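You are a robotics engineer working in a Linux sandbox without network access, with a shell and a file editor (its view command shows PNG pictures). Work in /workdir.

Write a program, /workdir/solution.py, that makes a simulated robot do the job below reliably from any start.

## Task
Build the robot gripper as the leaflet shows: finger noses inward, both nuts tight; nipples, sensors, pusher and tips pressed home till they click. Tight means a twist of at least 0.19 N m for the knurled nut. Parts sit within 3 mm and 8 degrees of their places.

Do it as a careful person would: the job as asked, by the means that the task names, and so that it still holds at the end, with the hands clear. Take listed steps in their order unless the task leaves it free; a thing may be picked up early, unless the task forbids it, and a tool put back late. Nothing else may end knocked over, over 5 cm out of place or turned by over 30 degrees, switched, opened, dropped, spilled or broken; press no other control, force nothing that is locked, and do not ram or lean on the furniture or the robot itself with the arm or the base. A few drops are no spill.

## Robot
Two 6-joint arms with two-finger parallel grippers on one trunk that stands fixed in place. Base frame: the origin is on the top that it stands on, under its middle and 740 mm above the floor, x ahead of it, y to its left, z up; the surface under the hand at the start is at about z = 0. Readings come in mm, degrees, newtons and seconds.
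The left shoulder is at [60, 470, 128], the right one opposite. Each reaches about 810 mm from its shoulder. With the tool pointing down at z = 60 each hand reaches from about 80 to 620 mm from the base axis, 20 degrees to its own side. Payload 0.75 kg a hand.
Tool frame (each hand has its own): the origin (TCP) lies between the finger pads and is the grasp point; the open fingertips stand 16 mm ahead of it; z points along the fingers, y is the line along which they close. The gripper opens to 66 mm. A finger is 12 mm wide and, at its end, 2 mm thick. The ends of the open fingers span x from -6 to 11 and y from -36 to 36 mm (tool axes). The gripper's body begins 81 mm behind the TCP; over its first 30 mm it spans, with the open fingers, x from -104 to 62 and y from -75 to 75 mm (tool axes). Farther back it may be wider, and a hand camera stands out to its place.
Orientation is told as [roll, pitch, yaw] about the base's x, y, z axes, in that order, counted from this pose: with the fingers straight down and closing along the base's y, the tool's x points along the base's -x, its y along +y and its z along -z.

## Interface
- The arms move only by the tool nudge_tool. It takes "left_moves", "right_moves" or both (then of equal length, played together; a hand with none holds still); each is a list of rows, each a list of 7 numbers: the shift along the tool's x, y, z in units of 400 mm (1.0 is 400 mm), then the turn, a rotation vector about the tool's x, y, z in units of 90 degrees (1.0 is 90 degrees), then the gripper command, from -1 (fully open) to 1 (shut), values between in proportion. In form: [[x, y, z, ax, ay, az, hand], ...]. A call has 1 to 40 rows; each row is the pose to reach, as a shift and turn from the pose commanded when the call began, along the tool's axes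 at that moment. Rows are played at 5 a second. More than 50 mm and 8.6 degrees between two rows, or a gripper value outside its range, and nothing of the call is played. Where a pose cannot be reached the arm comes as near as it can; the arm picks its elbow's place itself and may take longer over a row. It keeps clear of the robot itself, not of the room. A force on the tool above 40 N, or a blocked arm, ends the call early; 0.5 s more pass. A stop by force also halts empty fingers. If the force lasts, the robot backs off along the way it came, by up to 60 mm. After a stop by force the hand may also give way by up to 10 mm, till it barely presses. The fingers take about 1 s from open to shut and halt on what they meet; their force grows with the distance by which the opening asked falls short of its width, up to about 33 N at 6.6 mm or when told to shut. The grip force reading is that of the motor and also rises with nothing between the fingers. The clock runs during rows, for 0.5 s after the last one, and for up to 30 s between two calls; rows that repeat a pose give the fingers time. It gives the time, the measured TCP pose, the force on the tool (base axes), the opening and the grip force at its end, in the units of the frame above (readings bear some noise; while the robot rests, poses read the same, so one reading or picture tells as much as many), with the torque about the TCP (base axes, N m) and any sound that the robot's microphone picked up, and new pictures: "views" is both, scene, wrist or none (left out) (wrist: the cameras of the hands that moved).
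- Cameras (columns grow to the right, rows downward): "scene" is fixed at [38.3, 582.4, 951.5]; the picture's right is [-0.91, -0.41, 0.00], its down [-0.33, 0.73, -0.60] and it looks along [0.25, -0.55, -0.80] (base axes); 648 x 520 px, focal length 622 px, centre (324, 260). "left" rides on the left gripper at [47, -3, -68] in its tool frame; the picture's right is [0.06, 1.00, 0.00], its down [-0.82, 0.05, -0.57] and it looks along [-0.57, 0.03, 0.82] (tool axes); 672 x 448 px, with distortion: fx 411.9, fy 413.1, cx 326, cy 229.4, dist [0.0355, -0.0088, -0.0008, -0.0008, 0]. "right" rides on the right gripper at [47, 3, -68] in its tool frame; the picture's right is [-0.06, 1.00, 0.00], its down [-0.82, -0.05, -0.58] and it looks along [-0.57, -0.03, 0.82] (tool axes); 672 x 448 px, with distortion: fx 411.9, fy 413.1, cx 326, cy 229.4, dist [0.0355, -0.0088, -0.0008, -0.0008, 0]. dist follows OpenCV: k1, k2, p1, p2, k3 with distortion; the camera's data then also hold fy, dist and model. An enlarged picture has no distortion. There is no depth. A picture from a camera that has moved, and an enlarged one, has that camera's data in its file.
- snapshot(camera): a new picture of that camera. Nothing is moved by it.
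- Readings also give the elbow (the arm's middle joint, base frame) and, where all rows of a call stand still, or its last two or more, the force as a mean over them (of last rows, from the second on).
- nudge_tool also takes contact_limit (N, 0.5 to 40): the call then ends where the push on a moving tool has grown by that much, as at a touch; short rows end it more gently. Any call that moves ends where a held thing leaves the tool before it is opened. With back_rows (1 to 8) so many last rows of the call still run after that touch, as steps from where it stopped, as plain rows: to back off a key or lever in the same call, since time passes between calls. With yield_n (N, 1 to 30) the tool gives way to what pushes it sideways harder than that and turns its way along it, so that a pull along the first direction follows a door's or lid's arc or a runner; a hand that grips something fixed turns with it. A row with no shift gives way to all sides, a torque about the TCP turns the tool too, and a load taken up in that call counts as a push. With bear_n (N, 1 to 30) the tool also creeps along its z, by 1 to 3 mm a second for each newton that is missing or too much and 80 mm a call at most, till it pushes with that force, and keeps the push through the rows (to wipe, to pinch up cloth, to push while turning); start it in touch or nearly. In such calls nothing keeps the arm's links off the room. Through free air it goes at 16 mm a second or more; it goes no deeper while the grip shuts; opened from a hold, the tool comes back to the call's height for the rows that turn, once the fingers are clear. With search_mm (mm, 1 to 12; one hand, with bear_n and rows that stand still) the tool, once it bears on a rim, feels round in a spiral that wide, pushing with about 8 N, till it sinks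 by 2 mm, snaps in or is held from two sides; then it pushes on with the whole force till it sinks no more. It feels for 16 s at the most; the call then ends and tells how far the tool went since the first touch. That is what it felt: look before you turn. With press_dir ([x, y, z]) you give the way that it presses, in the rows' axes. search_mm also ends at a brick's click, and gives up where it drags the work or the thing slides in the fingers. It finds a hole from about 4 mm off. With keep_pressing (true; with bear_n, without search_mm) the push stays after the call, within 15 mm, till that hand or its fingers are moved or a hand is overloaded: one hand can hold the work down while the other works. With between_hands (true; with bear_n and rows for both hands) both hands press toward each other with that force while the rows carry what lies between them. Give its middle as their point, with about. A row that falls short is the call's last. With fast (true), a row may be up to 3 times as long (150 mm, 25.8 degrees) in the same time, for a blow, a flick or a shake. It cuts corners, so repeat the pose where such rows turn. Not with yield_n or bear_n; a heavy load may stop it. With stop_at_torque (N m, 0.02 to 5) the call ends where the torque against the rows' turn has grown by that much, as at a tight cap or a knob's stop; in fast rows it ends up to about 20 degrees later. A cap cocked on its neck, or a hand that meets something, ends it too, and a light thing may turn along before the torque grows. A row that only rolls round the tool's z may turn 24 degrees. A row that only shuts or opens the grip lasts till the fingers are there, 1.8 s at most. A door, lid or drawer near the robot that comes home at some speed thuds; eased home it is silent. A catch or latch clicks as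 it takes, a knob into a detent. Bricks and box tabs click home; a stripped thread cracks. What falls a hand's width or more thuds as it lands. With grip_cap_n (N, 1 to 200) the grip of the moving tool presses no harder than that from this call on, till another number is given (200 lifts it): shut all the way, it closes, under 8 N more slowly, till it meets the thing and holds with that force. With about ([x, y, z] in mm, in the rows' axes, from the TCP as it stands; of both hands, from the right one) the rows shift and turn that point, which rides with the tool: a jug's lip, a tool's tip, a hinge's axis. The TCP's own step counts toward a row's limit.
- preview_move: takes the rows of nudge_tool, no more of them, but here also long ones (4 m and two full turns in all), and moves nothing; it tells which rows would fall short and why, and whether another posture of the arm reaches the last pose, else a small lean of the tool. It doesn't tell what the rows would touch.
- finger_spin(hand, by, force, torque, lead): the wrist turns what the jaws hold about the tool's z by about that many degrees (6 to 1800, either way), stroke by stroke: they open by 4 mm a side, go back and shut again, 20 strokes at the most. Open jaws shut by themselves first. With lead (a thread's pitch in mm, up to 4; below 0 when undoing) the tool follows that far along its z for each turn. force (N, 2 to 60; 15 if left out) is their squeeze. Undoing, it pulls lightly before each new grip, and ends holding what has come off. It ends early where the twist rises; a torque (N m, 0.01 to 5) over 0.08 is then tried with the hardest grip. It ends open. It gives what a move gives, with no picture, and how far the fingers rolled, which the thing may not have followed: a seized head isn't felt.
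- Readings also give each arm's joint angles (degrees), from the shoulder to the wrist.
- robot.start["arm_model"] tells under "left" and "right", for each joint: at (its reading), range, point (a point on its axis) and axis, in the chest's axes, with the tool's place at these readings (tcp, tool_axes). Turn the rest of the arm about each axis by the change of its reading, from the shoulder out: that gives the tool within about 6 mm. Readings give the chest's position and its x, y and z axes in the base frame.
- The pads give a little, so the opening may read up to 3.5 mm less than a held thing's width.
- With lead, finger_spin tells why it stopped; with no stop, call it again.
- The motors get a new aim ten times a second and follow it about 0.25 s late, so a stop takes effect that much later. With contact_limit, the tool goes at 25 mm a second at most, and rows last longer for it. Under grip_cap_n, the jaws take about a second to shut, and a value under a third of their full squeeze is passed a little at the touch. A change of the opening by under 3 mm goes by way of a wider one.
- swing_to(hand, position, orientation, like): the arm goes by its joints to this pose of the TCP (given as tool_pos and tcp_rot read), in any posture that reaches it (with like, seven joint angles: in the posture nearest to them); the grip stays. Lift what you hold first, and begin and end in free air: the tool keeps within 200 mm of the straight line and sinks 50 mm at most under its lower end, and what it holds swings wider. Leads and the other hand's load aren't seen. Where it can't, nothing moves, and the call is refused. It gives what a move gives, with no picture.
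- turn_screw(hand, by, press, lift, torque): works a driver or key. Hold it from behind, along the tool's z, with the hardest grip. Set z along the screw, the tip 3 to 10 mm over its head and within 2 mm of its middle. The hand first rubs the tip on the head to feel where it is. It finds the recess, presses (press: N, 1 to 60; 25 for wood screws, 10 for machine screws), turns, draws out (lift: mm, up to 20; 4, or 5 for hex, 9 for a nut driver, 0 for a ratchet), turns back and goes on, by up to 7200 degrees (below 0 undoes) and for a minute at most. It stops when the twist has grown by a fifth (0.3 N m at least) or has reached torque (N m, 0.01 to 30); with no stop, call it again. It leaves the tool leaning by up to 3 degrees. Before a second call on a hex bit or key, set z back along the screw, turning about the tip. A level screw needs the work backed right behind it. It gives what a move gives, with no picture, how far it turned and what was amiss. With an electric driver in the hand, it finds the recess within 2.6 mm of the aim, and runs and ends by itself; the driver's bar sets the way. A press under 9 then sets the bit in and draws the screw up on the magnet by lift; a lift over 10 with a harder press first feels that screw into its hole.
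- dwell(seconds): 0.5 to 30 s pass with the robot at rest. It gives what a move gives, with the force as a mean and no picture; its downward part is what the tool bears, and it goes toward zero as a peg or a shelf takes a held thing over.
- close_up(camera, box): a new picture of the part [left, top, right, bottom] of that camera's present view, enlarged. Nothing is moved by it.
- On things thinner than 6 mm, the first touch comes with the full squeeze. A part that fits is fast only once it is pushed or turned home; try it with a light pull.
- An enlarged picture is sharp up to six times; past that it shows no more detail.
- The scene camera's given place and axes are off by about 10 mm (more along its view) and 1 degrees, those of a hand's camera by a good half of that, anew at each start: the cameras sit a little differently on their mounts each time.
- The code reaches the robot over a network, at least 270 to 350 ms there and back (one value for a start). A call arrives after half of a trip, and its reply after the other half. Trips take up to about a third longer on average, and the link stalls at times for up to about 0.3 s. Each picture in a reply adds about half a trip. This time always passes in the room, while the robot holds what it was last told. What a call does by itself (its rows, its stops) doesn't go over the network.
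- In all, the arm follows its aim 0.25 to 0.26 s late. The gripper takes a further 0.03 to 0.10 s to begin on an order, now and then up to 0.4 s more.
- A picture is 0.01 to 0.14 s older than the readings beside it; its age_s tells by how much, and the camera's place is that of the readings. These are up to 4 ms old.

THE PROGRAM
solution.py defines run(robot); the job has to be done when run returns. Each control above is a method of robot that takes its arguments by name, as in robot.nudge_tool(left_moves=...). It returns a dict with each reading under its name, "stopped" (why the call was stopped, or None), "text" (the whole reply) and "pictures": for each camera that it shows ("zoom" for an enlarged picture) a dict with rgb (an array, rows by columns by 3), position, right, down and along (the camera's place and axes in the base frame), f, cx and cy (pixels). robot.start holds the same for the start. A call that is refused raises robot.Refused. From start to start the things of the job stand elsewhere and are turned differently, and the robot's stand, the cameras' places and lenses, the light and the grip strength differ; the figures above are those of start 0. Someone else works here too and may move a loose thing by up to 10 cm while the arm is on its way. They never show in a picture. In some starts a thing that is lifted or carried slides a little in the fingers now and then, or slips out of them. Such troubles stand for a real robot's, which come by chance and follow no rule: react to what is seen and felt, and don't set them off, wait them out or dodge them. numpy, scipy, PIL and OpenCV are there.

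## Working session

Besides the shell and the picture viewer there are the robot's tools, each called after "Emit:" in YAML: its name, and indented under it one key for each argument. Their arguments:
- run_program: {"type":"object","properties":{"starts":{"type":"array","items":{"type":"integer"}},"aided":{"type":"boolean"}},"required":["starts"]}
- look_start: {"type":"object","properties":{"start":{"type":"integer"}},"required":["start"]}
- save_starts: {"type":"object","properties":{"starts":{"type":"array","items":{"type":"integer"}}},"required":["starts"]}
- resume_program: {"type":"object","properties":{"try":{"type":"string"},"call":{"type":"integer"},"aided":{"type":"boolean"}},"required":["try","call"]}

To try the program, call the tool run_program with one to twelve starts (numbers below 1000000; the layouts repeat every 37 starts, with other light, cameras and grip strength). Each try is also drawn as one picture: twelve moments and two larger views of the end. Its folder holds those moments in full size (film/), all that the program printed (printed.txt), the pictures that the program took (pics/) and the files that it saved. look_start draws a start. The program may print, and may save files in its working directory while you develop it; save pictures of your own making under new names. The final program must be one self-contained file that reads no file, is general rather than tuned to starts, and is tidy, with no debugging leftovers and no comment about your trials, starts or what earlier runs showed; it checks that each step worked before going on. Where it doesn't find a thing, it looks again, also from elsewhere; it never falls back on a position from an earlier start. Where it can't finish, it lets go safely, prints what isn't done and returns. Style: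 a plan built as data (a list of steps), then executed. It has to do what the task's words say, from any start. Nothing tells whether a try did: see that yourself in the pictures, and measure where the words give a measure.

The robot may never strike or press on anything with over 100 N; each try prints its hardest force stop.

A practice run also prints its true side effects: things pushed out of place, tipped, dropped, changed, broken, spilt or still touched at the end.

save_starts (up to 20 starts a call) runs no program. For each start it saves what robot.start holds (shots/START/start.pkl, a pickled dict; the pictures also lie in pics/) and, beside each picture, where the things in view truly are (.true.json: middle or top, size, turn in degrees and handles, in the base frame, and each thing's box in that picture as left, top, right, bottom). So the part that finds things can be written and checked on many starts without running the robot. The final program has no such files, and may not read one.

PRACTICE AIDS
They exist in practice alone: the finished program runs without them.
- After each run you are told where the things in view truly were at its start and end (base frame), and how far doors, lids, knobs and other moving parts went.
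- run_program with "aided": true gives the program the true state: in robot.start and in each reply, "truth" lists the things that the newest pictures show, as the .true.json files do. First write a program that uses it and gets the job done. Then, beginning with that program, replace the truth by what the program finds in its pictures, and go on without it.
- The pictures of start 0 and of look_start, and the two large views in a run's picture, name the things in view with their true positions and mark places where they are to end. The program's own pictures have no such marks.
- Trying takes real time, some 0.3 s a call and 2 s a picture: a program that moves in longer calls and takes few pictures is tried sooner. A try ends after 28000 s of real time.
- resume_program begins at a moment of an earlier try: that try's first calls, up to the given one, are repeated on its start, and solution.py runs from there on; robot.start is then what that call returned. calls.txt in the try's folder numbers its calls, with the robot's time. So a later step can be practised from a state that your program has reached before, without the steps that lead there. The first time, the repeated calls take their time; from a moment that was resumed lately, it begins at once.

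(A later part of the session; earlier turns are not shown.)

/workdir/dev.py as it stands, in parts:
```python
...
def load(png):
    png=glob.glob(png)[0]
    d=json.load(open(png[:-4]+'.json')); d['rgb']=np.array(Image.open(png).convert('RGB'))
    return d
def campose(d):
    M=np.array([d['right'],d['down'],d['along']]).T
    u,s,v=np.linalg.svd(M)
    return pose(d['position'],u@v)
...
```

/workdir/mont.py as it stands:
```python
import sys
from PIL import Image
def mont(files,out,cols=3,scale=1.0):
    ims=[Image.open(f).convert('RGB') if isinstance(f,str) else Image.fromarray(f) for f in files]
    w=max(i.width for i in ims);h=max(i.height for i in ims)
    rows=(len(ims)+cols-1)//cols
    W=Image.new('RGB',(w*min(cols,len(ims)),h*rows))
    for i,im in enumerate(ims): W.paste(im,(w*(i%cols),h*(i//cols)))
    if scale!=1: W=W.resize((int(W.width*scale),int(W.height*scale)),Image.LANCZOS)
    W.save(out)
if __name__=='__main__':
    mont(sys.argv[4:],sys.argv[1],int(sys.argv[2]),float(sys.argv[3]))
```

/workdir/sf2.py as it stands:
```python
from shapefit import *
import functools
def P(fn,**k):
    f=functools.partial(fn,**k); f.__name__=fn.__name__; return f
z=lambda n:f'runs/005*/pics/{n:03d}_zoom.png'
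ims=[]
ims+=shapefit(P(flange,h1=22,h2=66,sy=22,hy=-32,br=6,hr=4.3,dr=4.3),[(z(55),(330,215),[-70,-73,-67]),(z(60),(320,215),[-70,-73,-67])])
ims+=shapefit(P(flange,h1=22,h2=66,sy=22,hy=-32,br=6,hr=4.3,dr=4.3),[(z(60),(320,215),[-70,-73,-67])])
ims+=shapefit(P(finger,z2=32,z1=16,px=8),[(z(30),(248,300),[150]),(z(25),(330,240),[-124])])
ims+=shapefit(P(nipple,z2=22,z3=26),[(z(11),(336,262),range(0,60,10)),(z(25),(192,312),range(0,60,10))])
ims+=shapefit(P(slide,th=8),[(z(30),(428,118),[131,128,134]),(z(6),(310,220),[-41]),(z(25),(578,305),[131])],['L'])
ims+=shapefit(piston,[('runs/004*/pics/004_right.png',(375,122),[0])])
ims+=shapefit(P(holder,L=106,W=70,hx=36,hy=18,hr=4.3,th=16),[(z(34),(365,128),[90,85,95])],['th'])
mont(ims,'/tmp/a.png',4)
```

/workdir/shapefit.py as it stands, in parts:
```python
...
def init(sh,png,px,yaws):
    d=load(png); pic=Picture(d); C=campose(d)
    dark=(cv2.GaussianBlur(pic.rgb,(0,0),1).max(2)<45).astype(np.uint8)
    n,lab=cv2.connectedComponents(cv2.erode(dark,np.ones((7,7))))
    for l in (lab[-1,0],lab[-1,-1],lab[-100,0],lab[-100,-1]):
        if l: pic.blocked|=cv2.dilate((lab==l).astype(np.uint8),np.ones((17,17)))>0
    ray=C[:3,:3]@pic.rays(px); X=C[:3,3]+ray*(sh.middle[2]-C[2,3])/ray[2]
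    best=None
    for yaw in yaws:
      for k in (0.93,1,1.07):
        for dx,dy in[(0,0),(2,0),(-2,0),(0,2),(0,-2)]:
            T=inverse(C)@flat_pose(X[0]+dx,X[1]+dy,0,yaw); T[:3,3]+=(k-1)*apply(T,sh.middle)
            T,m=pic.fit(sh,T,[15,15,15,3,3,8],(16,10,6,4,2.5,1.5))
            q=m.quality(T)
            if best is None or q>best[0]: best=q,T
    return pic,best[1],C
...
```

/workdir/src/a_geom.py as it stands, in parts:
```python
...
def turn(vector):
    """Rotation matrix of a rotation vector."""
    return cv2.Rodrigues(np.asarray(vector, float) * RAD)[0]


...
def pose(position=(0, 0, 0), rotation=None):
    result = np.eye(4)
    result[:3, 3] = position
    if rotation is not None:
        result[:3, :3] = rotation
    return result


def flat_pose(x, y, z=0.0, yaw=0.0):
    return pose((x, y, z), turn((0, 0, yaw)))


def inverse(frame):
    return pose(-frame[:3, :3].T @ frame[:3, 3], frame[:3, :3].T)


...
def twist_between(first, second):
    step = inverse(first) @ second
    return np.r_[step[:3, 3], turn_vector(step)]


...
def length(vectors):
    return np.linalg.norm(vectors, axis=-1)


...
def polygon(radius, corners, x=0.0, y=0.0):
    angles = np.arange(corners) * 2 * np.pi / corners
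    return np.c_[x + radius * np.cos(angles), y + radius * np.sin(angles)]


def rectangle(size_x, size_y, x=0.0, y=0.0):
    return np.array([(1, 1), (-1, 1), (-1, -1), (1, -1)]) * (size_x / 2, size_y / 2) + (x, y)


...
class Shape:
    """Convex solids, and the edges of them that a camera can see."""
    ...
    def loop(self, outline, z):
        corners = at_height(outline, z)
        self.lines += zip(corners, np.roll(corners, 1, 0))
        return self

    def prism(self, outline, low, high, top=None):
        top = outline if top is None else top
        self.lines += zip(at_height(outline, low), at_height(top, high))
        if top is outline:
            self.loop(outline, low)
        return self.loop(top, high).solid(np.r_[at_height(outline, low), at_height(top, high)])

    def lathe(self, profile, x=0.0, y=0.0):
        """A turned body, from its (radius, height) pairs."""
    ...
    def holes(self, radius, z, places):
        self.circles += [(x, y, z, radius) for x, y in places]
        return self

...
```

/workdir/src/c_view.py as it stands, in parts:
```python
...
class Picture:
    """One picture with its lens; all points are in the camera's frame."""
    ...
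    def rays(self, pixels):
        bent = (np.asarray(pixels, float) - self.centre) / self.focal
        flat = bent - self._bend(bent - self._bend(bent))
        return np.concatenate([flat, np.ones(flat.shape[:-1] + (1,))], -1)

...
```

View /tmp/a.png

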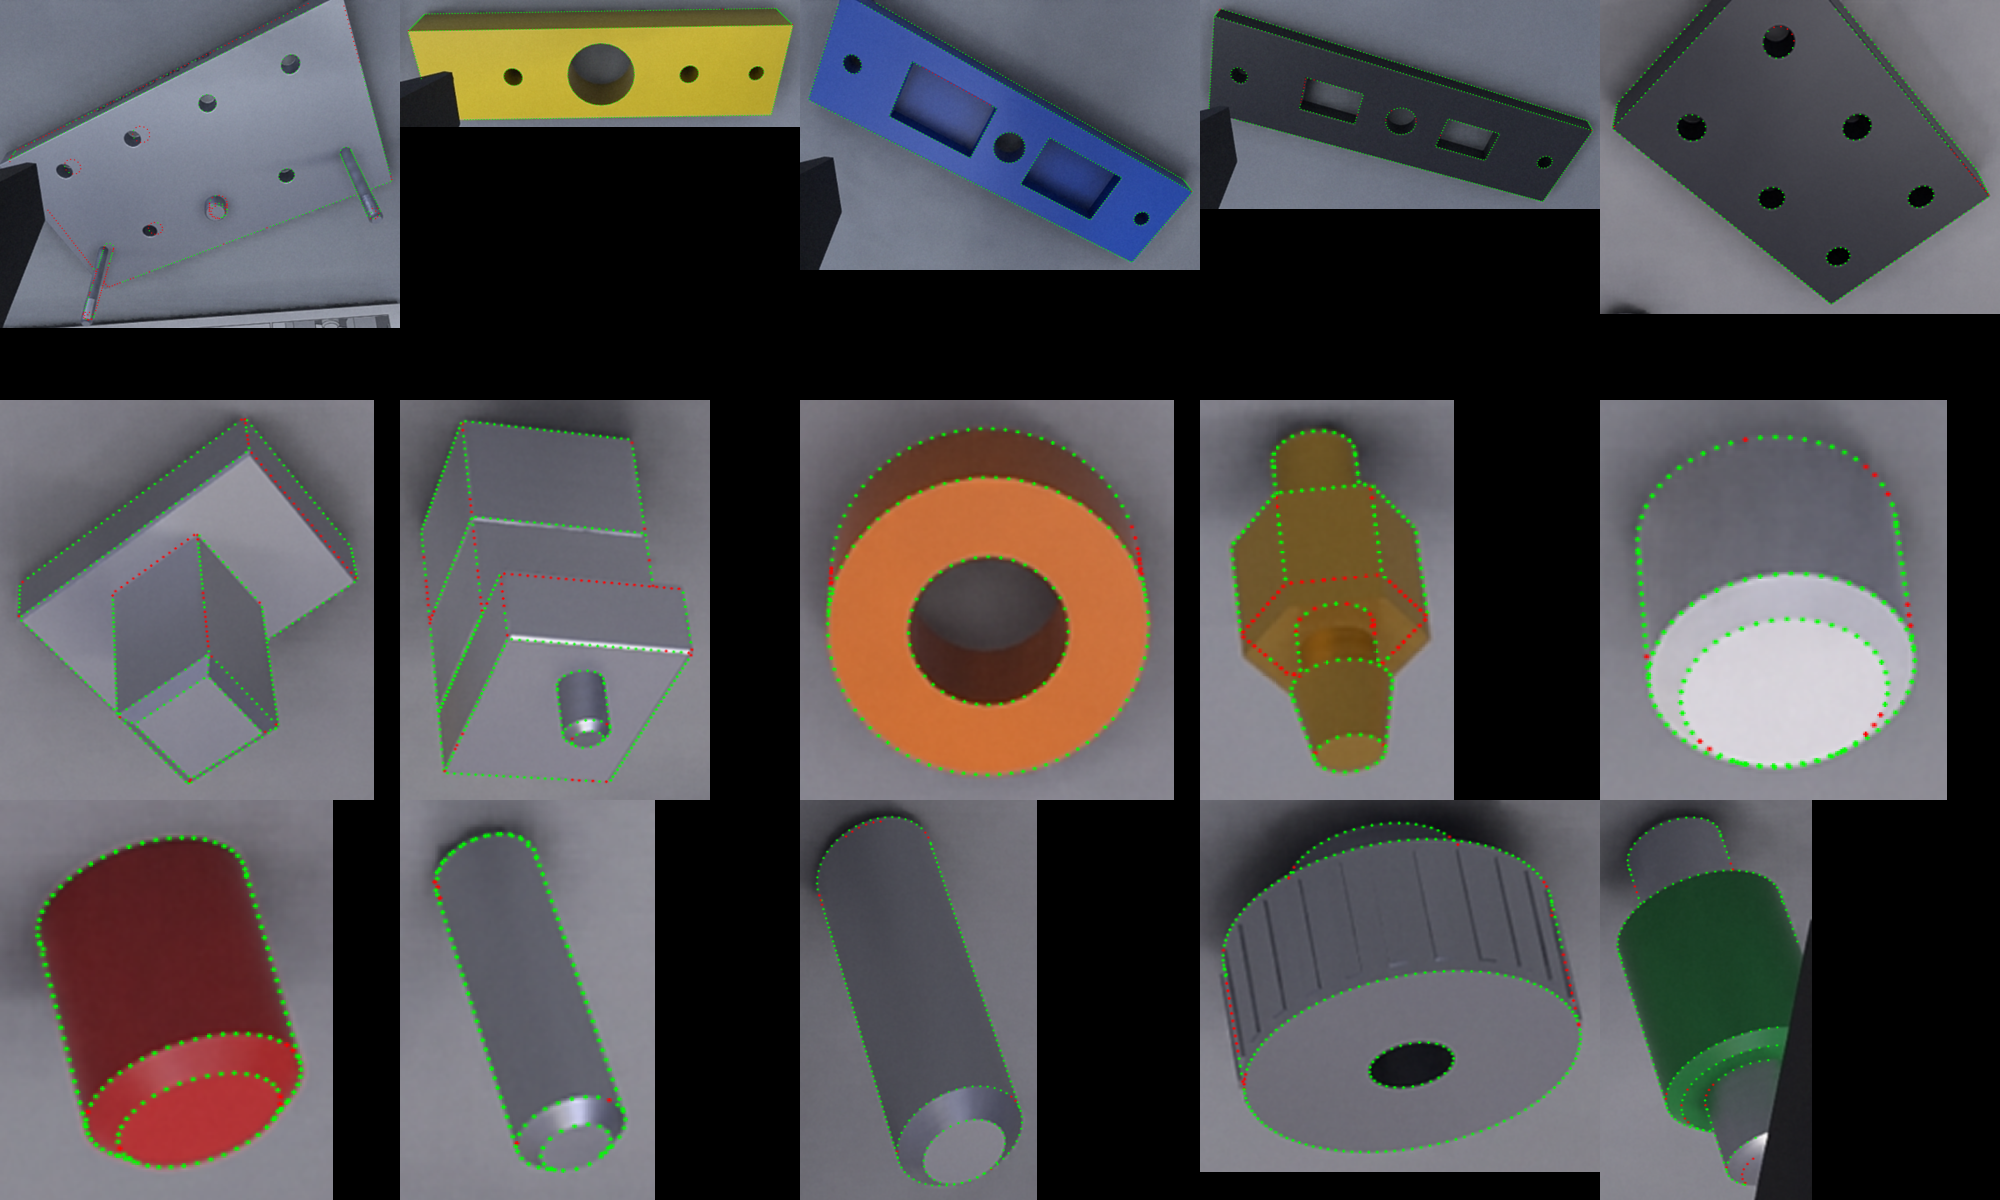

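```bash
cd /workdir; python3 -c "
from dev import *
H,_=cv2.findHomography(np.array([(62,288),(277,365),(617,130),(286,296),(430,182),(244,332),(504,123)],float),np.array([(92,-50),(92,50),(-92,50),(42,22),(-42,22),(74,22),(-74,22)],float))
print(cv2.perspectiveTransform(np.array([[(135,271),(186,215),(249,147),(329,61),(286,296),(430,182),(244,332),(504,123),(62,288),(277,365),(617,130)]],float),H)[0].T)
d=load('runs/005*/pics/060_zoom.png');K=np.array([[d['f'],0,d['cx']],[0,d['f'],d['cy']],[0,0,1]])
C=inverse(campose(d))@flat_pose(384,128,0,-70)
ok,r,t=cv2.solvePnP(np.array([(92,-50,12),(92,50,12),(-92,50,12),(-92,50,0)],float),np.array([(62,288),(277,365),(617,130),(615,96)],float),K,None,cv2.Rodrigues(C[:3,:3])[0],C[:3,3:].copy(),True)
T=inverse(pose(t.ravel(),cv2.Rodrigues(r)[0]));pic=Picture(d)
R=pic.rays([(135,271),(186,215),(249,147),(329,61),(286,296),(430,182),(244,332),(504,123)])@T[:3,:3].T
print((T[:3,3]+R*((12-T[2,3])/R[:,2:])).T)
"; ls runs/004*/pics/*right.png
```

```text
[[ 62.97  21.4  -19.33 -59.81  41.3  -42.04  75.56 -73.66  91.7   91.37 -92.21]
 [-32.27 -31.99 -31.46 -30.87  21.73  22.03  22.77  22.03 -50.15  49.63  49.96]]
[[ 53.77   5.34 -35.05 -69.69  27.94 -53.93  70.13 -79.17]
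 [-26.96 -20.79 -15.44 -10.8   25.36  28.55  24.84  29.44]
 [ 12.    12.    12.    12.    12.    12.    12.    12.  ]]
runs/004_start4/pics/000_right.png
runs/004_start4/pics/005_right.png
```

```bash
cd /workdir; sed -i 's/h1=22,h2=66/h1=21,h2=62/; s/004_right/005_right/; /nipple/d; s/\[-70,-73,-67\]/[-70,-72,-68,-74,-66]/g' sf2.py; sed -i 's/for dx,dy in\[(0,0),(2,0),(-2,0),(0,2),(0,-2)\]/for dx,dy in itertools.product(np.array([-1,0,1])*(2 if sh.radius<80 else 6),repeat=2)/' shapefit.py; python3 sf2.py
```

```text
flange {'sx': 74.09, 'sy': 22.06, 'hy': -32.05, 'h1': 21.04, 'h2': 63.1, 'hr': 4.16, 'dx': 42.08, 'dr': 4.04, 'sr': 2.86, 'br': 5.95, 'bh': 21.68, 'th': 13.54} [([379.0, 132.0, 14.0], 0.8, 0.92), ([379.0, 137.0, 12.0], 1.3, 0.88)]
flange {'sx': 74.01, 'sy': 22.04, 'hy': -32.0, 'h1': 21.02, 'h2': 63.03, 'hr': 3.97, 'dx': 42.04, 'dr': 3.9, 'sr': 2.83, 'br': 5.9, 'bh': 21.74, 'th': 13.59} [([379.0, 137.0, 12.0], 1.3, 0.89)]
finger {'bl': 23.94, 'z1': 15.43, 'z2': 30.4, 'z3': 39.87, 'px': 7.76, 'pr': 3.0, 'L': 32.69} [([154.0, 75.0, -4.0], 4.5, 0.87), ([147.0, -66.0, -4.0], 4.3, 0.85)]
slide {'th': 8.57, 'a': 14.18, 'b': 14.22, 'ch': 1.54, 'cz': 34.18, 'W': 23.88, 'H': 35.69} [([89.0, 19.0, -6.0], 4.3, 0.87), ([283.0, -378.0, 5.0], 2.8, 0.8), ([78.0, 18.0, -13.0], 4.1, 0.89)]
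piston {'r': 15.65, 'h': 10.84, 'rr': 6.09, 'rh': 39.72, 'sr': 3.07, 'c': 1.34, 'o1': 2.63, 'o2': 5.73} [([329.0, -260.0, -1.0], 2.7, 0.86)]
holder {'L': 106.04, 'W': 70.14, 'hx': 36.12, 'hy': 18.1, 'hr': 4.33} [([284.0, -115.0, 13.0], 2.7, 0.94)]
```

View /tmp/a.png

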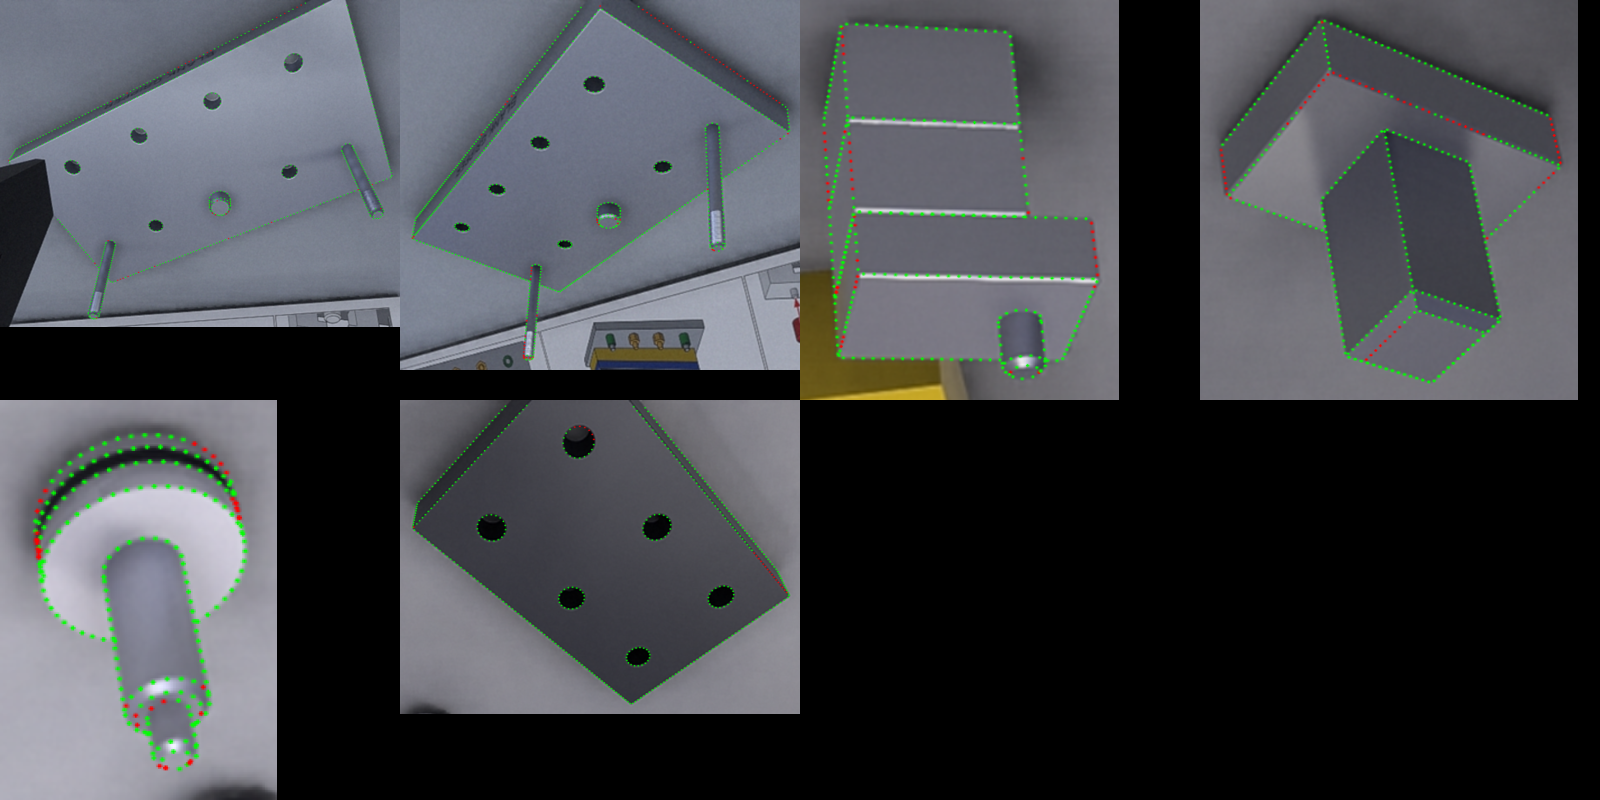

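```bash
cd /workdir; cat > src/d_kin.py <<'E'

# ---------------------------------------------------------------- arm kinematics

TOOL_DOWN = np.diag([-1.0, 1.0, -1.0])
UPPER_ARM = np.array([59.55, 0.0, 300.0])
FOREARM = 300.0
HAND = 199.7
JOINT_AXES = np.array([(0, 0, 1), (0, 1, 0), (0, 1, 0), (0, 0, 1), (0, 1, 0), (0, 0, 1)], float)
LINKS = np.array([(0, 0, 0), UPPER_ARM, (0, 0, FOREARM), (0, 0, 0), (0, 0, 0), (0, 0, HAND)])
JOINT_LOW = np.array([-150, -90, 22, -100, 12, -171])
JOINT_HIGH = np.array([150, 67, 168, 100, 122, 171])


def tool_rotation(yaw, lean=0.0):
    """The tool pointing down, its camera looking along yaw, its fingers leaning that way."""
    return turn((0, 0, yaw)) @ turn((0, -lean, 0)) @ TOOL_DOWN


class Chain:
    """The six joints of one arm."""

    def __init__(self, shoulder):
        self.shoulder = np.asarray(shoulder, float)

    def walk(self, joints):
        """The tool's pose, and a point on each joint's axis with that axis."""
        rotation, point, points, axes = np.eye(3), self.shoulder, [], []
        for angle, axis, link in zip(joints, JOINT_AXES, LINKS):
            points.append(point)
            axes.append(rotation @ axis)
            rotation = rotation @ turn(axis * angle)
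            point = point + rotation @ link
        return pose(point, rotation), np.array(points), np.array(axes)

    def tool(self, joints):
        return self.walk(joints)[0]

    def levers(self, joints):
        """Each joint's torque (N m) for a force of one newton on the tool, by base axis."""
        tool, points, axes = self.walk(joints)
        return np.cross(axes, tool[:3, 3] - points) / 1000

    def joints(self, tool):
        """The elbow-up posture for a pose; beyond reach, the arm stretched toward it."""
        wrist = tool[:3, 3] - HAND * tool[:3, 2] - self.shoulder
        upper, bend = length(UPPER_ARM), np.arctan2(UPPER_ARM[0], UPPER_ARM[2])
        elbow = np.arccos(np.clip((wrist @ wrist - upper ** 2 - FOREARM ** 2)
                                  / (2 * upper * FOREARM), -1, 1))
        lift = (np.arctan2(length(wrist[:2]), wrist[2])
                - np.arctan2(FOREARM * np.sin(elbow), upper + FOREARM * np.cos(elbow)))
        arm = np.degrees([np.arctan2(wrist[1], wrist[0]), lift - bend, elbow + bend])
        rest = turn((0, -arm[1] - arm[2], 0)) @ turn((0, 0, -arm[0])) @ tool[:3, :3]
        return np.r_[arm, np.degrees([np.arctan2(rest[1, 2], rest[0, 2]),
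                                      np.arccos(np.clip(rest[2, 2], -1, 1)),
                                      np.arctan2(rest[2, 1], -rest[2, 0])])]

    def margin(self, tool):
        """How many degrees the tightest joint has to spare at this pose."""
        joints = self.joints(tool)
        return min((joints - JOINT_LOW).min(), (JOINT_HIGH - joints).min())

E
cat > src/x1.py <<'E'
import pickle,time
class A:
    def __init__(s,robot,h):
        s.robot=robot;s.h=h;s.ch=Chain([60,470 if h=='left' else -470,128]);s.log=[];s.g=-1
    def rec(s,r,rows=None):
        s.r=r; s.log.append(dict(cmd=s.cmd.copy(),rows=rows,r={k:v for k,v in r.items() if k!='text'})); return r
    def swing(s,T):
        r=s.robot.swing_to(hand=s.h,position=T[:3,3].tolist(),orientation=Rotation.from_matrix(T[:3,:3]@TOOL_DOWN).as_euler('xyz',degrees=True).tolist()); s.cmd=T; return s.rec(r)
    def play(s,Ts,**k):
        rows=[(twist_between(s.cmd,T)/[400,400,400,90,90,90]).tolist()+[s.g] for T in Ts]
        r=s.robot.nudge_tool(**{s.h+'_moves':rows},**k); s.cmd=Ts[-1]; return s.rec(r,Ts)
    def go(s,T,**k):
        q0=s.ch.joints(s.cmd);q1=s.ch.joints(T);t=twist_between(s.cmd,T)
        n=int(max(length(t[:3])/35,length(t[3:])/7))+1
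        return s.play([s.ch.tool(q0+(q1-q0)*(i+1)/n) for i in range(n)]+[T]*2,**k)
E
cat src/a_geom.py src/d_kin.py src/x1.py - > solution.py <<'E'
def run(robot):
    t=time.time()
    L=A(robot,'left');R=A(robot,'right');rng=np.random.default_rng(0)
    fl=[o for o in robot.start['truth'] if 'flange' in o['name']][0]
    R.swing(pose([300,-400,250],tool_rotation(0)))
    L.swing(pose([300,400,200],tool_rotation(-90,-25)))
    for g in (-1,-0.4,0.2,0.7,1,-1):
        L.g=g; L.play([L.cmd]*3,views='wrist')
    c=np.array([*fl['centre'][:2],15])
    az=np.degrees(np.arctan2(c[1]-470,c[0]-60))
    for yaw,lean,d in [(0,0,300),(0,0,220),(30,0,220),(70,0,220),(110,0,230),(70,0,220),(30,0,220),(0,0,220),(0,20,260),(0,35,330),(0,0,220),(0,-12,220),(0,0,220),(-30,0,220),(-30,20,280),(-70,0,220),(-110,0,230),(-70,0,220),(-30,0,220),(0,0,220),(40,25,300)]:
        Rr=tool_rotation(az+yaw,lean); p=c-tool_rotation(az+yaw,lean+24)[:,2]*d-Rr@[47,0,-68]
        T=pose(p,Rr)
        if L.ch.margin(T)<0: print('skip',yaw,lean); continue
        L.go(T,views='wrist')
    print(time.time()-t)
    for p in ([330,80,150],[300,350,100]):
        L.go(pose(p,tool_rotation(-40)))
        q=L.ch.joints(L.cmd)
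        for s in [1]*5+[-1]*12+[1]*12:
            q=q+0.2*s*np.array([1,1,-1,1,1,1]); L.play([L.ch.tool(q)]*3)
    pickle.dump((fl,L.log),open('log.pkl','wb'))
    print(time.time()-t)
E
```

```text
(no output)
```

Emit:
run_program:
  starts: [1,6]
  aided: true

```text
start 1: the program ran to its end; ended at 160 s after 89 calls; force stops 0; side effects: none; picture: runs/006_start1/film.png
truly, at the start (base frame, mm): gripper flange middle [364.0, 141.0, 37.0], turned -81.0 degrees; dowel pin middle [224.0, -345.0, 15.0], turned 19.0 degrees; dowel pin middle [507.0, -287.0, 15.0], turned -9.0 degrees; orange cushion ring middle [468.0, 14.0, 5.0], turned 8.0 degrees; yellow housing middle [181.0, 148.0, 12.0], turned 92.0 degrees; piston middle [149.0, -13.0, 24.0], turned -124.0 degrees; blue guide plate middle [400.0, 382.0, 7.0], turned 85.0 degrees; jaw slide middle [449.0, -67.0, 18.0], turned -15.0 degrees; jaw slide middle [309.0, 7.0, 18.0], turned 31.0 degrees; black cover plate middle [233.0, 342.0, 5.0], turned -163.0 degrees; gripper finger middle [339.0, -202.0, 24.0], turned 5.0 degrees; gripper finger middle [468.0, 160.0, 24.0], turned -161.0 degrees; brass hose nipple middle [580.0, -210.0, 17.0], turned -66.0 degrees; brass hose nipple middle [186.0, -143.0, 17.0], turned -65.0 degrees; green sensor middle [554.0, -116.0, 18.0], turned -51.0 degrees; green sensor middle [255.0, 102.0, 18.0], turned 158.0 degrees
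truly, at the end (base frame, mm): gripper flange middle [364.0, 141.0, 37.0], turned -81.0 degrees; dowel pin middle [224.0, -345.0, 15.0], turned 19.0 degrees; dowel pin middle [507.0, -287.0, 15.0], turned -9.0 degrees; orange cushion ring middle [468.0, 14.0, 5.0], turned 8.0 degrees; yellow housing middle [181.0, 148.0, 12.0], turned 92.0 degrees; piston middle [149.0, -13.0, 24.0], turned -124.0 degrees; blue guide plate middle [400.0, 382.0, 7.0], turned 85.0 degrees; jaw slide middle [449.0, -67.0, 18.0], turned -15.0 degrees; jaw slide middle [309.0, 7.0, 18.0], turned 31.0 degrees; black cover plate middle [233.0, 342.0, 5.0], turned -163.0 degrees; gripper finger middle [339.0, -202.0, 24.0], turned 5.0 degrees; gripper finger middle [468.0, 160.0, 24.0], turned -161.0 degrees; brass hose nipple middle [580.0, -210.0, 17.0], turned -66.0 degrees; brass hose nipple middle [186.0, -143.0, 17.0], turned -65.0 degrees; green sensor middle [554.0, -116.0, 18.0], turned -51.0 degrees; green sensor middle [255.0, 102.0, 18.0], turned 158.0 degrees
61.73650074005127
115.92211747169495

start 6: the program ran to its end; ended at 154 s after 89 calls; force stops 0; side effects: none; picture: runs/006_start6/film.png
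truly, at the start (base frame, mm): gripper flange middle [309.0, 82.0, 37.0], turned -17.0 degrees; dowel pin middle [489.0, -115.0, 15.0], turned -143.0 degrees; dowel pin middle [365.0, -82.0, 15.0], turned -104.0 degrees; orange cushion ring middle [140.0, -310.0, 5.0], turned -83.0 degrees; yellow housing middle [43.0, 278.0, 12.0], turned 44.0 degrees; piston middle [153.0, 46.0, 24.0], turned -102.0 degrees; blue guide plate middle [341.0, 445.0, 7.0], turned 118.0 degrees; jaw slide middle [245.0, -427.0, 18.0], turned 9.0 degrees; jaw slide middle [364.0, -30.0, 18.0], turned 11.0 degrees; black cover plate middle [347.0, 234.0, 5.0], turned 152.0 degrees; gripper finger middle [160.0, -229.0, 24.0], turned -148.0 degrees; gripper finger middle [583.0, -145.0, 24.0], turned 119.0 degrees; brass hose nipple middle [205.0, -300.0, 17.0], turned 136.0 degrees; brass hose nipple middle [451.0, 97.0, 17.0], turned -21.0 degrees; green sensor middle [339.0, -137.0, 18.0], turned 169.0 degrees; green sensor middle [303.0, -43.0, 18.0], turned 160.0 degrees
truly, at the end (base frame, mm): gripper flange middle [309.0, 82.0, 37.0], turned -17.0 degrees; dowel pin middle [489.0, -115.0, 15.0], turned -143.0 degrees; dowel pin middle [365.0, -82.0, 15.0], turned -104.0 degrees; orange cushion ring middle [140.0, -310.0, 5.0], turned -83.0 degrees; yellow housing middle [43.0, 278.0, 12.0], turned 44.0 degrees; piston middle [153.0, 46.0, 24.0], turned -102.0 degrees; blue guide plate middle [341.0, 445.0, 7.0], turned 118.0 degrees; jaw slide middle [245.0, -427.0, 18.0], turned 9.0 degrees; jaw slide middle [364.0, -30.0, 18.0], turned 11.0 degrees; black cover plate middle [347.0, 234.0, 5.0], turned 152.0 degrees; gripper finger middle [160.0, -229.0, 24.0], turned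 -148.0 degrees; gripper finger middle [583.0, -145.0, 24.0], turned 119.0 degrees; brass hose nipple middle [451.0, 97.0, 17.0], turned -21.0 degrees; green sensor middle [339.0, -137.0, 18.0], turned 169.0 degrees; green sensor middle [303.0, -43.0, 18.0], turned 160.0 degrees; knurled nut middle [375.0, -388.0, 9.0], turned 155.0 degrees
58.88292217254639
114.35589122772217
```

```bash
ls /workdir/runs
```

```text
002_start4
003_start4
004_start4
005_start4
006_start1
006_start6
```

```bash
cd /workdir; cat > src/b_parts.py <<'E'

# ---------------------------------------------------------------- the parts

STUD_X, DOWEL_X, SLIDE_X, STACK_Y, PORT_Y = 74, 42, 33, 22, -32
FLANGE_TOP, HOUSING_TOP, GUIDE_TOP, COVER_TOP, STUD_TOP = 14, 38, 52, 61, 74
FINGER_PIN_X = 12.3


def pair(x, y=0):
    return [(-x, y), (x, y)]


def flange_shape():
    shape = Shape().prism(rectangle(184, 100), 0.2, FLANGE_TOP - 0.2)
    shape.holes(4.15, FLANGE_TOP - 0.2, pair(21, PORT_Y) + pair(63, PORT_Y) + pair(DOWEL_X, STACK_Y))
    for x, y in pair(STUD_X, STACK_Y):
        shape.lathe([(2.9, FLANGE_TOP), (2.9, STUD_TOP - 1.2), (1.8, STUD_TOP)], x, y)
    return shape.lathe([(6, FLANGE_TOP), (6, 20.8), (4.9, 21.9)], 0, STACK_Y)


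def plate_shape(height, bore, window=None):
    shape = Shape().prism(rectangle(172, 46), 0, height)
    shape.holes(3.55, height, pair(STUD_X)).holes(bore, height, [(0, 0)])
    if window is None:
        return shape.holes(4.4, height, pair(DOWEL_X))
    for x, y in pair(SLIDE_X):
        shape.loop(rectangle(*window, x, y), height)
    return shape


def finger_shape():
    shape = Shape().prism(rectangle(24, 24), 0, 30.3).loop(rectangle(24, 24), 15.5)
    shape.prism(rectangle(32.7, 24, 4.35), 30.3, 39.9)
    return shape.lathe([(3, 40), (3, 47), (2, 48)], FINGER_PIN_X)


SHAPES = {
    "flange": flange_shape(),
    "rack": Shape().prism(rectangle(106, 70), 0, 16).holes(
        4.3, 16, list(itertools.product((-36, 0, 36), (-18, 18)))),
    "housing": plate_shape(24, 15.9),
    "guide": plate_shape(14, 7.05, (39.7, 25.6)),
    "cover": plate_shape(8.7, 7.05, (26, 16.2)),
    "sensor": Shape().lathe([(4, 1), (4, 10), (7, 10), (7, 27), (6, 28), (4, 28), (4, 35), (3, 36)]),
    "nipple": Shape().lathe([(3.95, 1), (3.95, 10)]).prism(polygon(8.6, 6), 10, 22).lathe(
        [(3.5, 22), (3.5, 26), (4.6, 26), (3.2, 33)]),
    "ring": Shape().lathe([(13, 0), (13, 10)]).holes(6.5, 10, [(0, 0)]),
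    "pin": Shape().lathe([(4, 0.8), (4, 28.5), (2.55, 30)]),
    "piston": Shape().lathe([(15.5, 0.3), (15.5, 2.7), (15.5, 5.8), (15.5, 11), (6, 11), (6, 38.5),
                             (4.7, 39.9), (3, 39.9), (3, 47), (2, 48)]),
    "slide": Shape().prism(rectangle(38, 24), 0, 8.7).prism(rectangle(14.1, 14.1), 8.7, 34.4).prism(
        rectangle(14.1, 14.1), 34.4, 35.9, rectangle(11.1, 11.1)),
    "pusher": Shape().lathe([(9, 0), (9, 12.9), (7, 14.9)]),
    "nut": Shape().lathe([(7, 0), (7, 6), (13, 6), (13, 18)]).holes(3.25, 18, [(0, 0)]),
    "finger": finger_shape(),
    "tip": Shape().lathe([(8, 0), (8, 18.1), (6, 20.1)]),
}

E
cat > an1.py <<'E'
from dev import *
ch=Chain([60,470,128])
def meas(r,h='left'): return pose(r[h+'_tool_pos'],Rotation.from_euler('xyz',r[h+'_tcp_rot'],degrees=True).as_matrix()@TOOL_DOWN)
if __name__=='__main__':
  for s in (1,6):
    fl,log=pickle.load(open(f'runs/006_start{s}/log.pkl','rb'))
    L=[e for e in log if not e['r']['pictures']][1:]
    for a,b in list(zip(L[:30],L[30:]))[:(30 if s==1 else 18)]:
        print(*[(ch.joints(meas(e['r']))-ch.joints(e['cmd'])) for e in (a,b)], a['r']['left_mean force'])
    print(ch.joints(meas(a['r'])),a['r']['left_joint angles'])
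  mont([e['r']['pictures']['left']['rgb'] for e in log[1:7]],'/tmp/a.png',3,0.8)
  print([e['r']['left_opening'] for e in log[1:7]],[e['r']['clock'] for e in log[0:7]])
E
python3 an1.py
```

```text
[-0.05  0.78  0.51 -0.01  0.26 -0.04] [-0.37  0.97 -0.13 -0.03  0.4  -0.46] [-5.43, 7.51, -2.19]
[-0.2   0.59  0.69 -0.03 -0.2  -0.11] [-0.24  0.72  0.12 -0.24  0.1  -0.22] [-4.63, 5.78, -1.06]
[-0.34  0.63  0.76  0.08 -0.1  -0.28] [-0.28  0.49  0.33 -0.31 -0.   -0.43] [-6.28, 7.75, -2.59]
[-0.26  0.48  1.02  0.06 -0.26 -0.21] [-0.3   0.38  0.51 -0.14  0.16 -0.21] [-5.01, 6.04, -1.05]
[-0.37  0.48  0.97 -0.07 -0.3  -0.33] [-0.18  0.31  0.73 -0.41 -0.07  0.04] [-6.96, 9.05, -3.07]
[-0.35  0.53  1.02 -0.05 -0.24 -0.32] [-0.42  0.1   0.84 -0.09  0.02 -0.22] [-6.96, 8.42, -2.77]
[-0.13  0.71  0.8  -0.04 -0.05 -0.09] [-0.16  0.43  0.58  0.03  0.28  0.07] [-5.77, 7.55, -2.09]
[0.08 0.95 0.5  0.13 0.31 0.13] [ 0.06  0.64  0.4  -0.11  0.11  0.04] [-5.22, 7.91, -2.96]
[0.25 1.16 0.23 0.12 0.2  0.31] [ 0.29  0.86  0.18 -0.04  0.24  0.33] [1.62, -1.32, 0.8]
[0.25 1.37 0.05 0.34 0.28 0.31] [ 0.36  1.03  0.   -0.01  0.27  0.47] [4.04, -4.74, 1.77]
[ 0.23  1.51  0.37  0.27 -0.15  0.41] [ 0.47  0.87  0.05 -0.27  0.17  0.59] [6.35, -8.35, 1.55]
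[0.16 1.74 0.19 0.34 0.08 0.35] [ 0.2   1.01  0.01  0.19 -0.    0.2 ] [5.69, -7.19, 0.29]
[ 0.12  1.7   0.29  0.12 -0.22  0.25] [ 0.31  1.08 -0.09  0.25  0.16  0.37] [5.91, -8.14, 0.4]
[0.23 1.89 0.05 0.1  0.07 0.39] [ 0.24  0.97  0.12 -0.01 -0.17  0.32] [6.85, -8.49, 1.02]
[ 0.2   1.99 -0.08  0.1   0.25  0.38] [ 0.05  1.13 -0.04  0.19  0.03  0.23] [7.06, -9.58, 0.95]
[ 0.27  1.75  0.32  0.02 -0.2   0.48] [ 0.01  1.18 -0.06  0.12  0.05 -0.18] [7.06, -9.9, 1.35]
[ 0.21  1.87  0.2   0.12 -0.04  0.43] [ 0.23  1.01 -0.04 -0.13 -0.04  0.05] [5.57, -7.47, -0.27]
[ 0.12  2.05 -0.05  0.31  0.22  0.25] [ 0.33  1.14 -0.23  0.07  0.23  0.25] [5.9, -7.39, -0.34]
[-0.09  1.84  0.14  0.11  0.05  0.03] [ 0.09  0.78  0.09 -0.15 -0.03  0.03] [4.51, -7.36, -0.35]
[-0.28  1.6   0.38 -0.09 -0.15 -0.15] [-0.16  0.59  0.32 -0.22 -0.19 -0.29] [4.28, -7.6, 0.96]
[-0.35  1.4   0.57 -0.11  0.13 -0.15] [-0.29  0.39  0.47 -0.03  0.3  -0.22] [-0.98, 0.38, -2.19]
[-0.2   1.13  0.85 -0.27 -0.18 -0.1 ] [-0.25  0.21  0.7  -0.23  0.07 -0.07] [-1.88, 1.62, -2.12]
[-0.11  0.95  0.76 -0.3   0.05 -0.04] [-0.33  0.05  0.85  0.04 -0.12 -0.16] [-5.54, 6.88, -2.96]
[-0.16  0.78  0.88 -0.31 -0.05 -0.2 ] [-0.24 -0.01  1.04 -0.14 -0.35 -0.09] [-4.83, 6.0, -2.18]
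[-0.18  0.56  1.07 -0.28 -0.26 -0.25] [-0.23  0.19  1.02 -0.15 -0.05 -0.16] [-4.48, 5.97, -2.3]
[-0.2   0.71  0.6  -0.17  0.27 -0.3 ] [-0.27  0.25  1.09  0.14 -0.28 -0.22] [-6.82, 8.74, -2.87]
[-0.11  0.48  0.77 -0.33  0.02 -0.21] [-0.45  0.05  1.21 -0.06 -0.39 -0.4 ] [-4.1, 5.04, -0.85]
[-0.18  0.46  0.93 -0.29 -0.04 -0.3 ] [-0.13  0.29  0.82 -0.25 -0.03 -0.09] [-7.15, 8.86, -2.95]
[-0.19  0.48  0.86 -0.17  0.19 -0.33] [-0.31  0.17  1.    0.05 -0.2  -0.29] [-7.15, 8.66, -2.58]
[-0.15  0.41  0.97 -0.36 -0.05 -0.29] [-0.19  0.18  0.82 -0.17  0.08 -0.16] [-5.59, 6.99, -2.46]
[-54.46  25.25  71.61   0.64  85.48 -14.6 ] [54.4, 25.3, 0.0, 71.5, -0.6, 85.6, 14.5]
[-0.14  0.32  1.03  0.08  0.24 -0.34] [-0.65  1.09 -0.    0.3   0.08 -0.59] [-4.83, 7.36, -1.82]
[-0.3   0.32  1.06 -0.14  0.1  -0.3 ] [-0.42  0.88  0.23  0.   -0.12 -0.31] [-5.99, 7.48, -1.98]
[-0.42  0.15  1.19  0.08 -0.06 -0.36] [-0.23  0.67  0.44 -0.19 -0.32 -0.12] [-4.02, 5.56, -0.97]
[-0.36  0.3   0.99 -0.07  0.01 -0.3 ] [-0.48  0.48  0.45  0.07  0.07 -0.37] [-6.14, 7.6, -2.27]
[-0.4   0.44  0.81 -0.05  0.22 -0.25] [-0.52  0.41  0.54 -0.1  -0.05 -0.63] [-6.18, 7.29, -2.44]
[-0.4   0.28  0.95 -0.22 -0.06 -0.36] [-0.56  0.32  0.66  0.03  0.06 -0.71] [-3.43, 4.12, -0.49]
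[-0.2   0.51  0.72 -0.02  0.14 -0.16] [-0.31  0.57  0.38  0.12  0.3  -0.32] [-3.64, 4.28, -0.64]
[ 0.01  0.71  0.58  0.19 -0.14  0.04] [-0.11  0.79  0.13  0.19  0.05 -0.15] [2.36, -2.0, 1.93]
[ 0.18  0.91  0.41 -0.15  0.11  0.26] [-0.22  0.91  0.01  0.35  0.16 -0.26] [0.54, -0.2, 0.2]
[0.19 1.11 0.27 0.07 0.14 0.27] [-0.05  1.06  0.04 -0.04  0.12  0.07] [1.83, -1.53, 0.95]
[ 0.36  1.31  0.13 -0.1   0.09  0.37] [ 0.11  0.92  0.12  0.05 -0.03  0.29] [4.27, -5.69, 1.45]
[0.21 1.44 0.07 0.1  0.22 0.32] [ 0.16  1.11 -0.06  0.25  0.17  0.34] [3.46, -3.79, 0.16]
[ 0.33  1.67 -0.1  -0.05  0.47  0.38] [ 0.07  0.98  0.01  0.33  0.04 -0.2 ] [4.24, -4.57, 0.81]
[ 0.35  1.84 -0.13  0.03  0.19  0.41] [ 0.19  0.96  0.01 -0.12 -0.02 -0.08] [6.36, -7.8, 1.13]
[ 0.36  1.89  0.24  0.15 -0.16  0.34] [ 0.3   0.96 -0.08  0.06  0.17  0.14] [6.56, -8.73, 0.81]
[0.25 2.07 0.04 0.35 0.06 0.23] [ 0.33  1.   -0.12  0.26  0.37  0.37] [3.75, -4.17, -0.63]
[ 0.42  2.1   0.12 -0.01 -0.12  0.46] [0.2  0.92 0.01 0.33 0.03 0.31] [6.86, -9.01, 0.96]
[ 0.22  2.12 -0.01  0.22  0.08  0.26] [ 0.24  0.91 -0.11  0.05  0.24  0.28] [5.27, -7.37, -0.42]
[-56.48  24.56  73.04  -1.18  83.2  -16.45] [56.5, 24.5, 0.0, 73.1, 1.2, 83.2, 16.4]
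[66.0, 46.0, 26.0, 10.0, 0.0, 66.0] [3.9, 5.3, 7.1, 8.9, 10.7, 12.4, 14.8]
```

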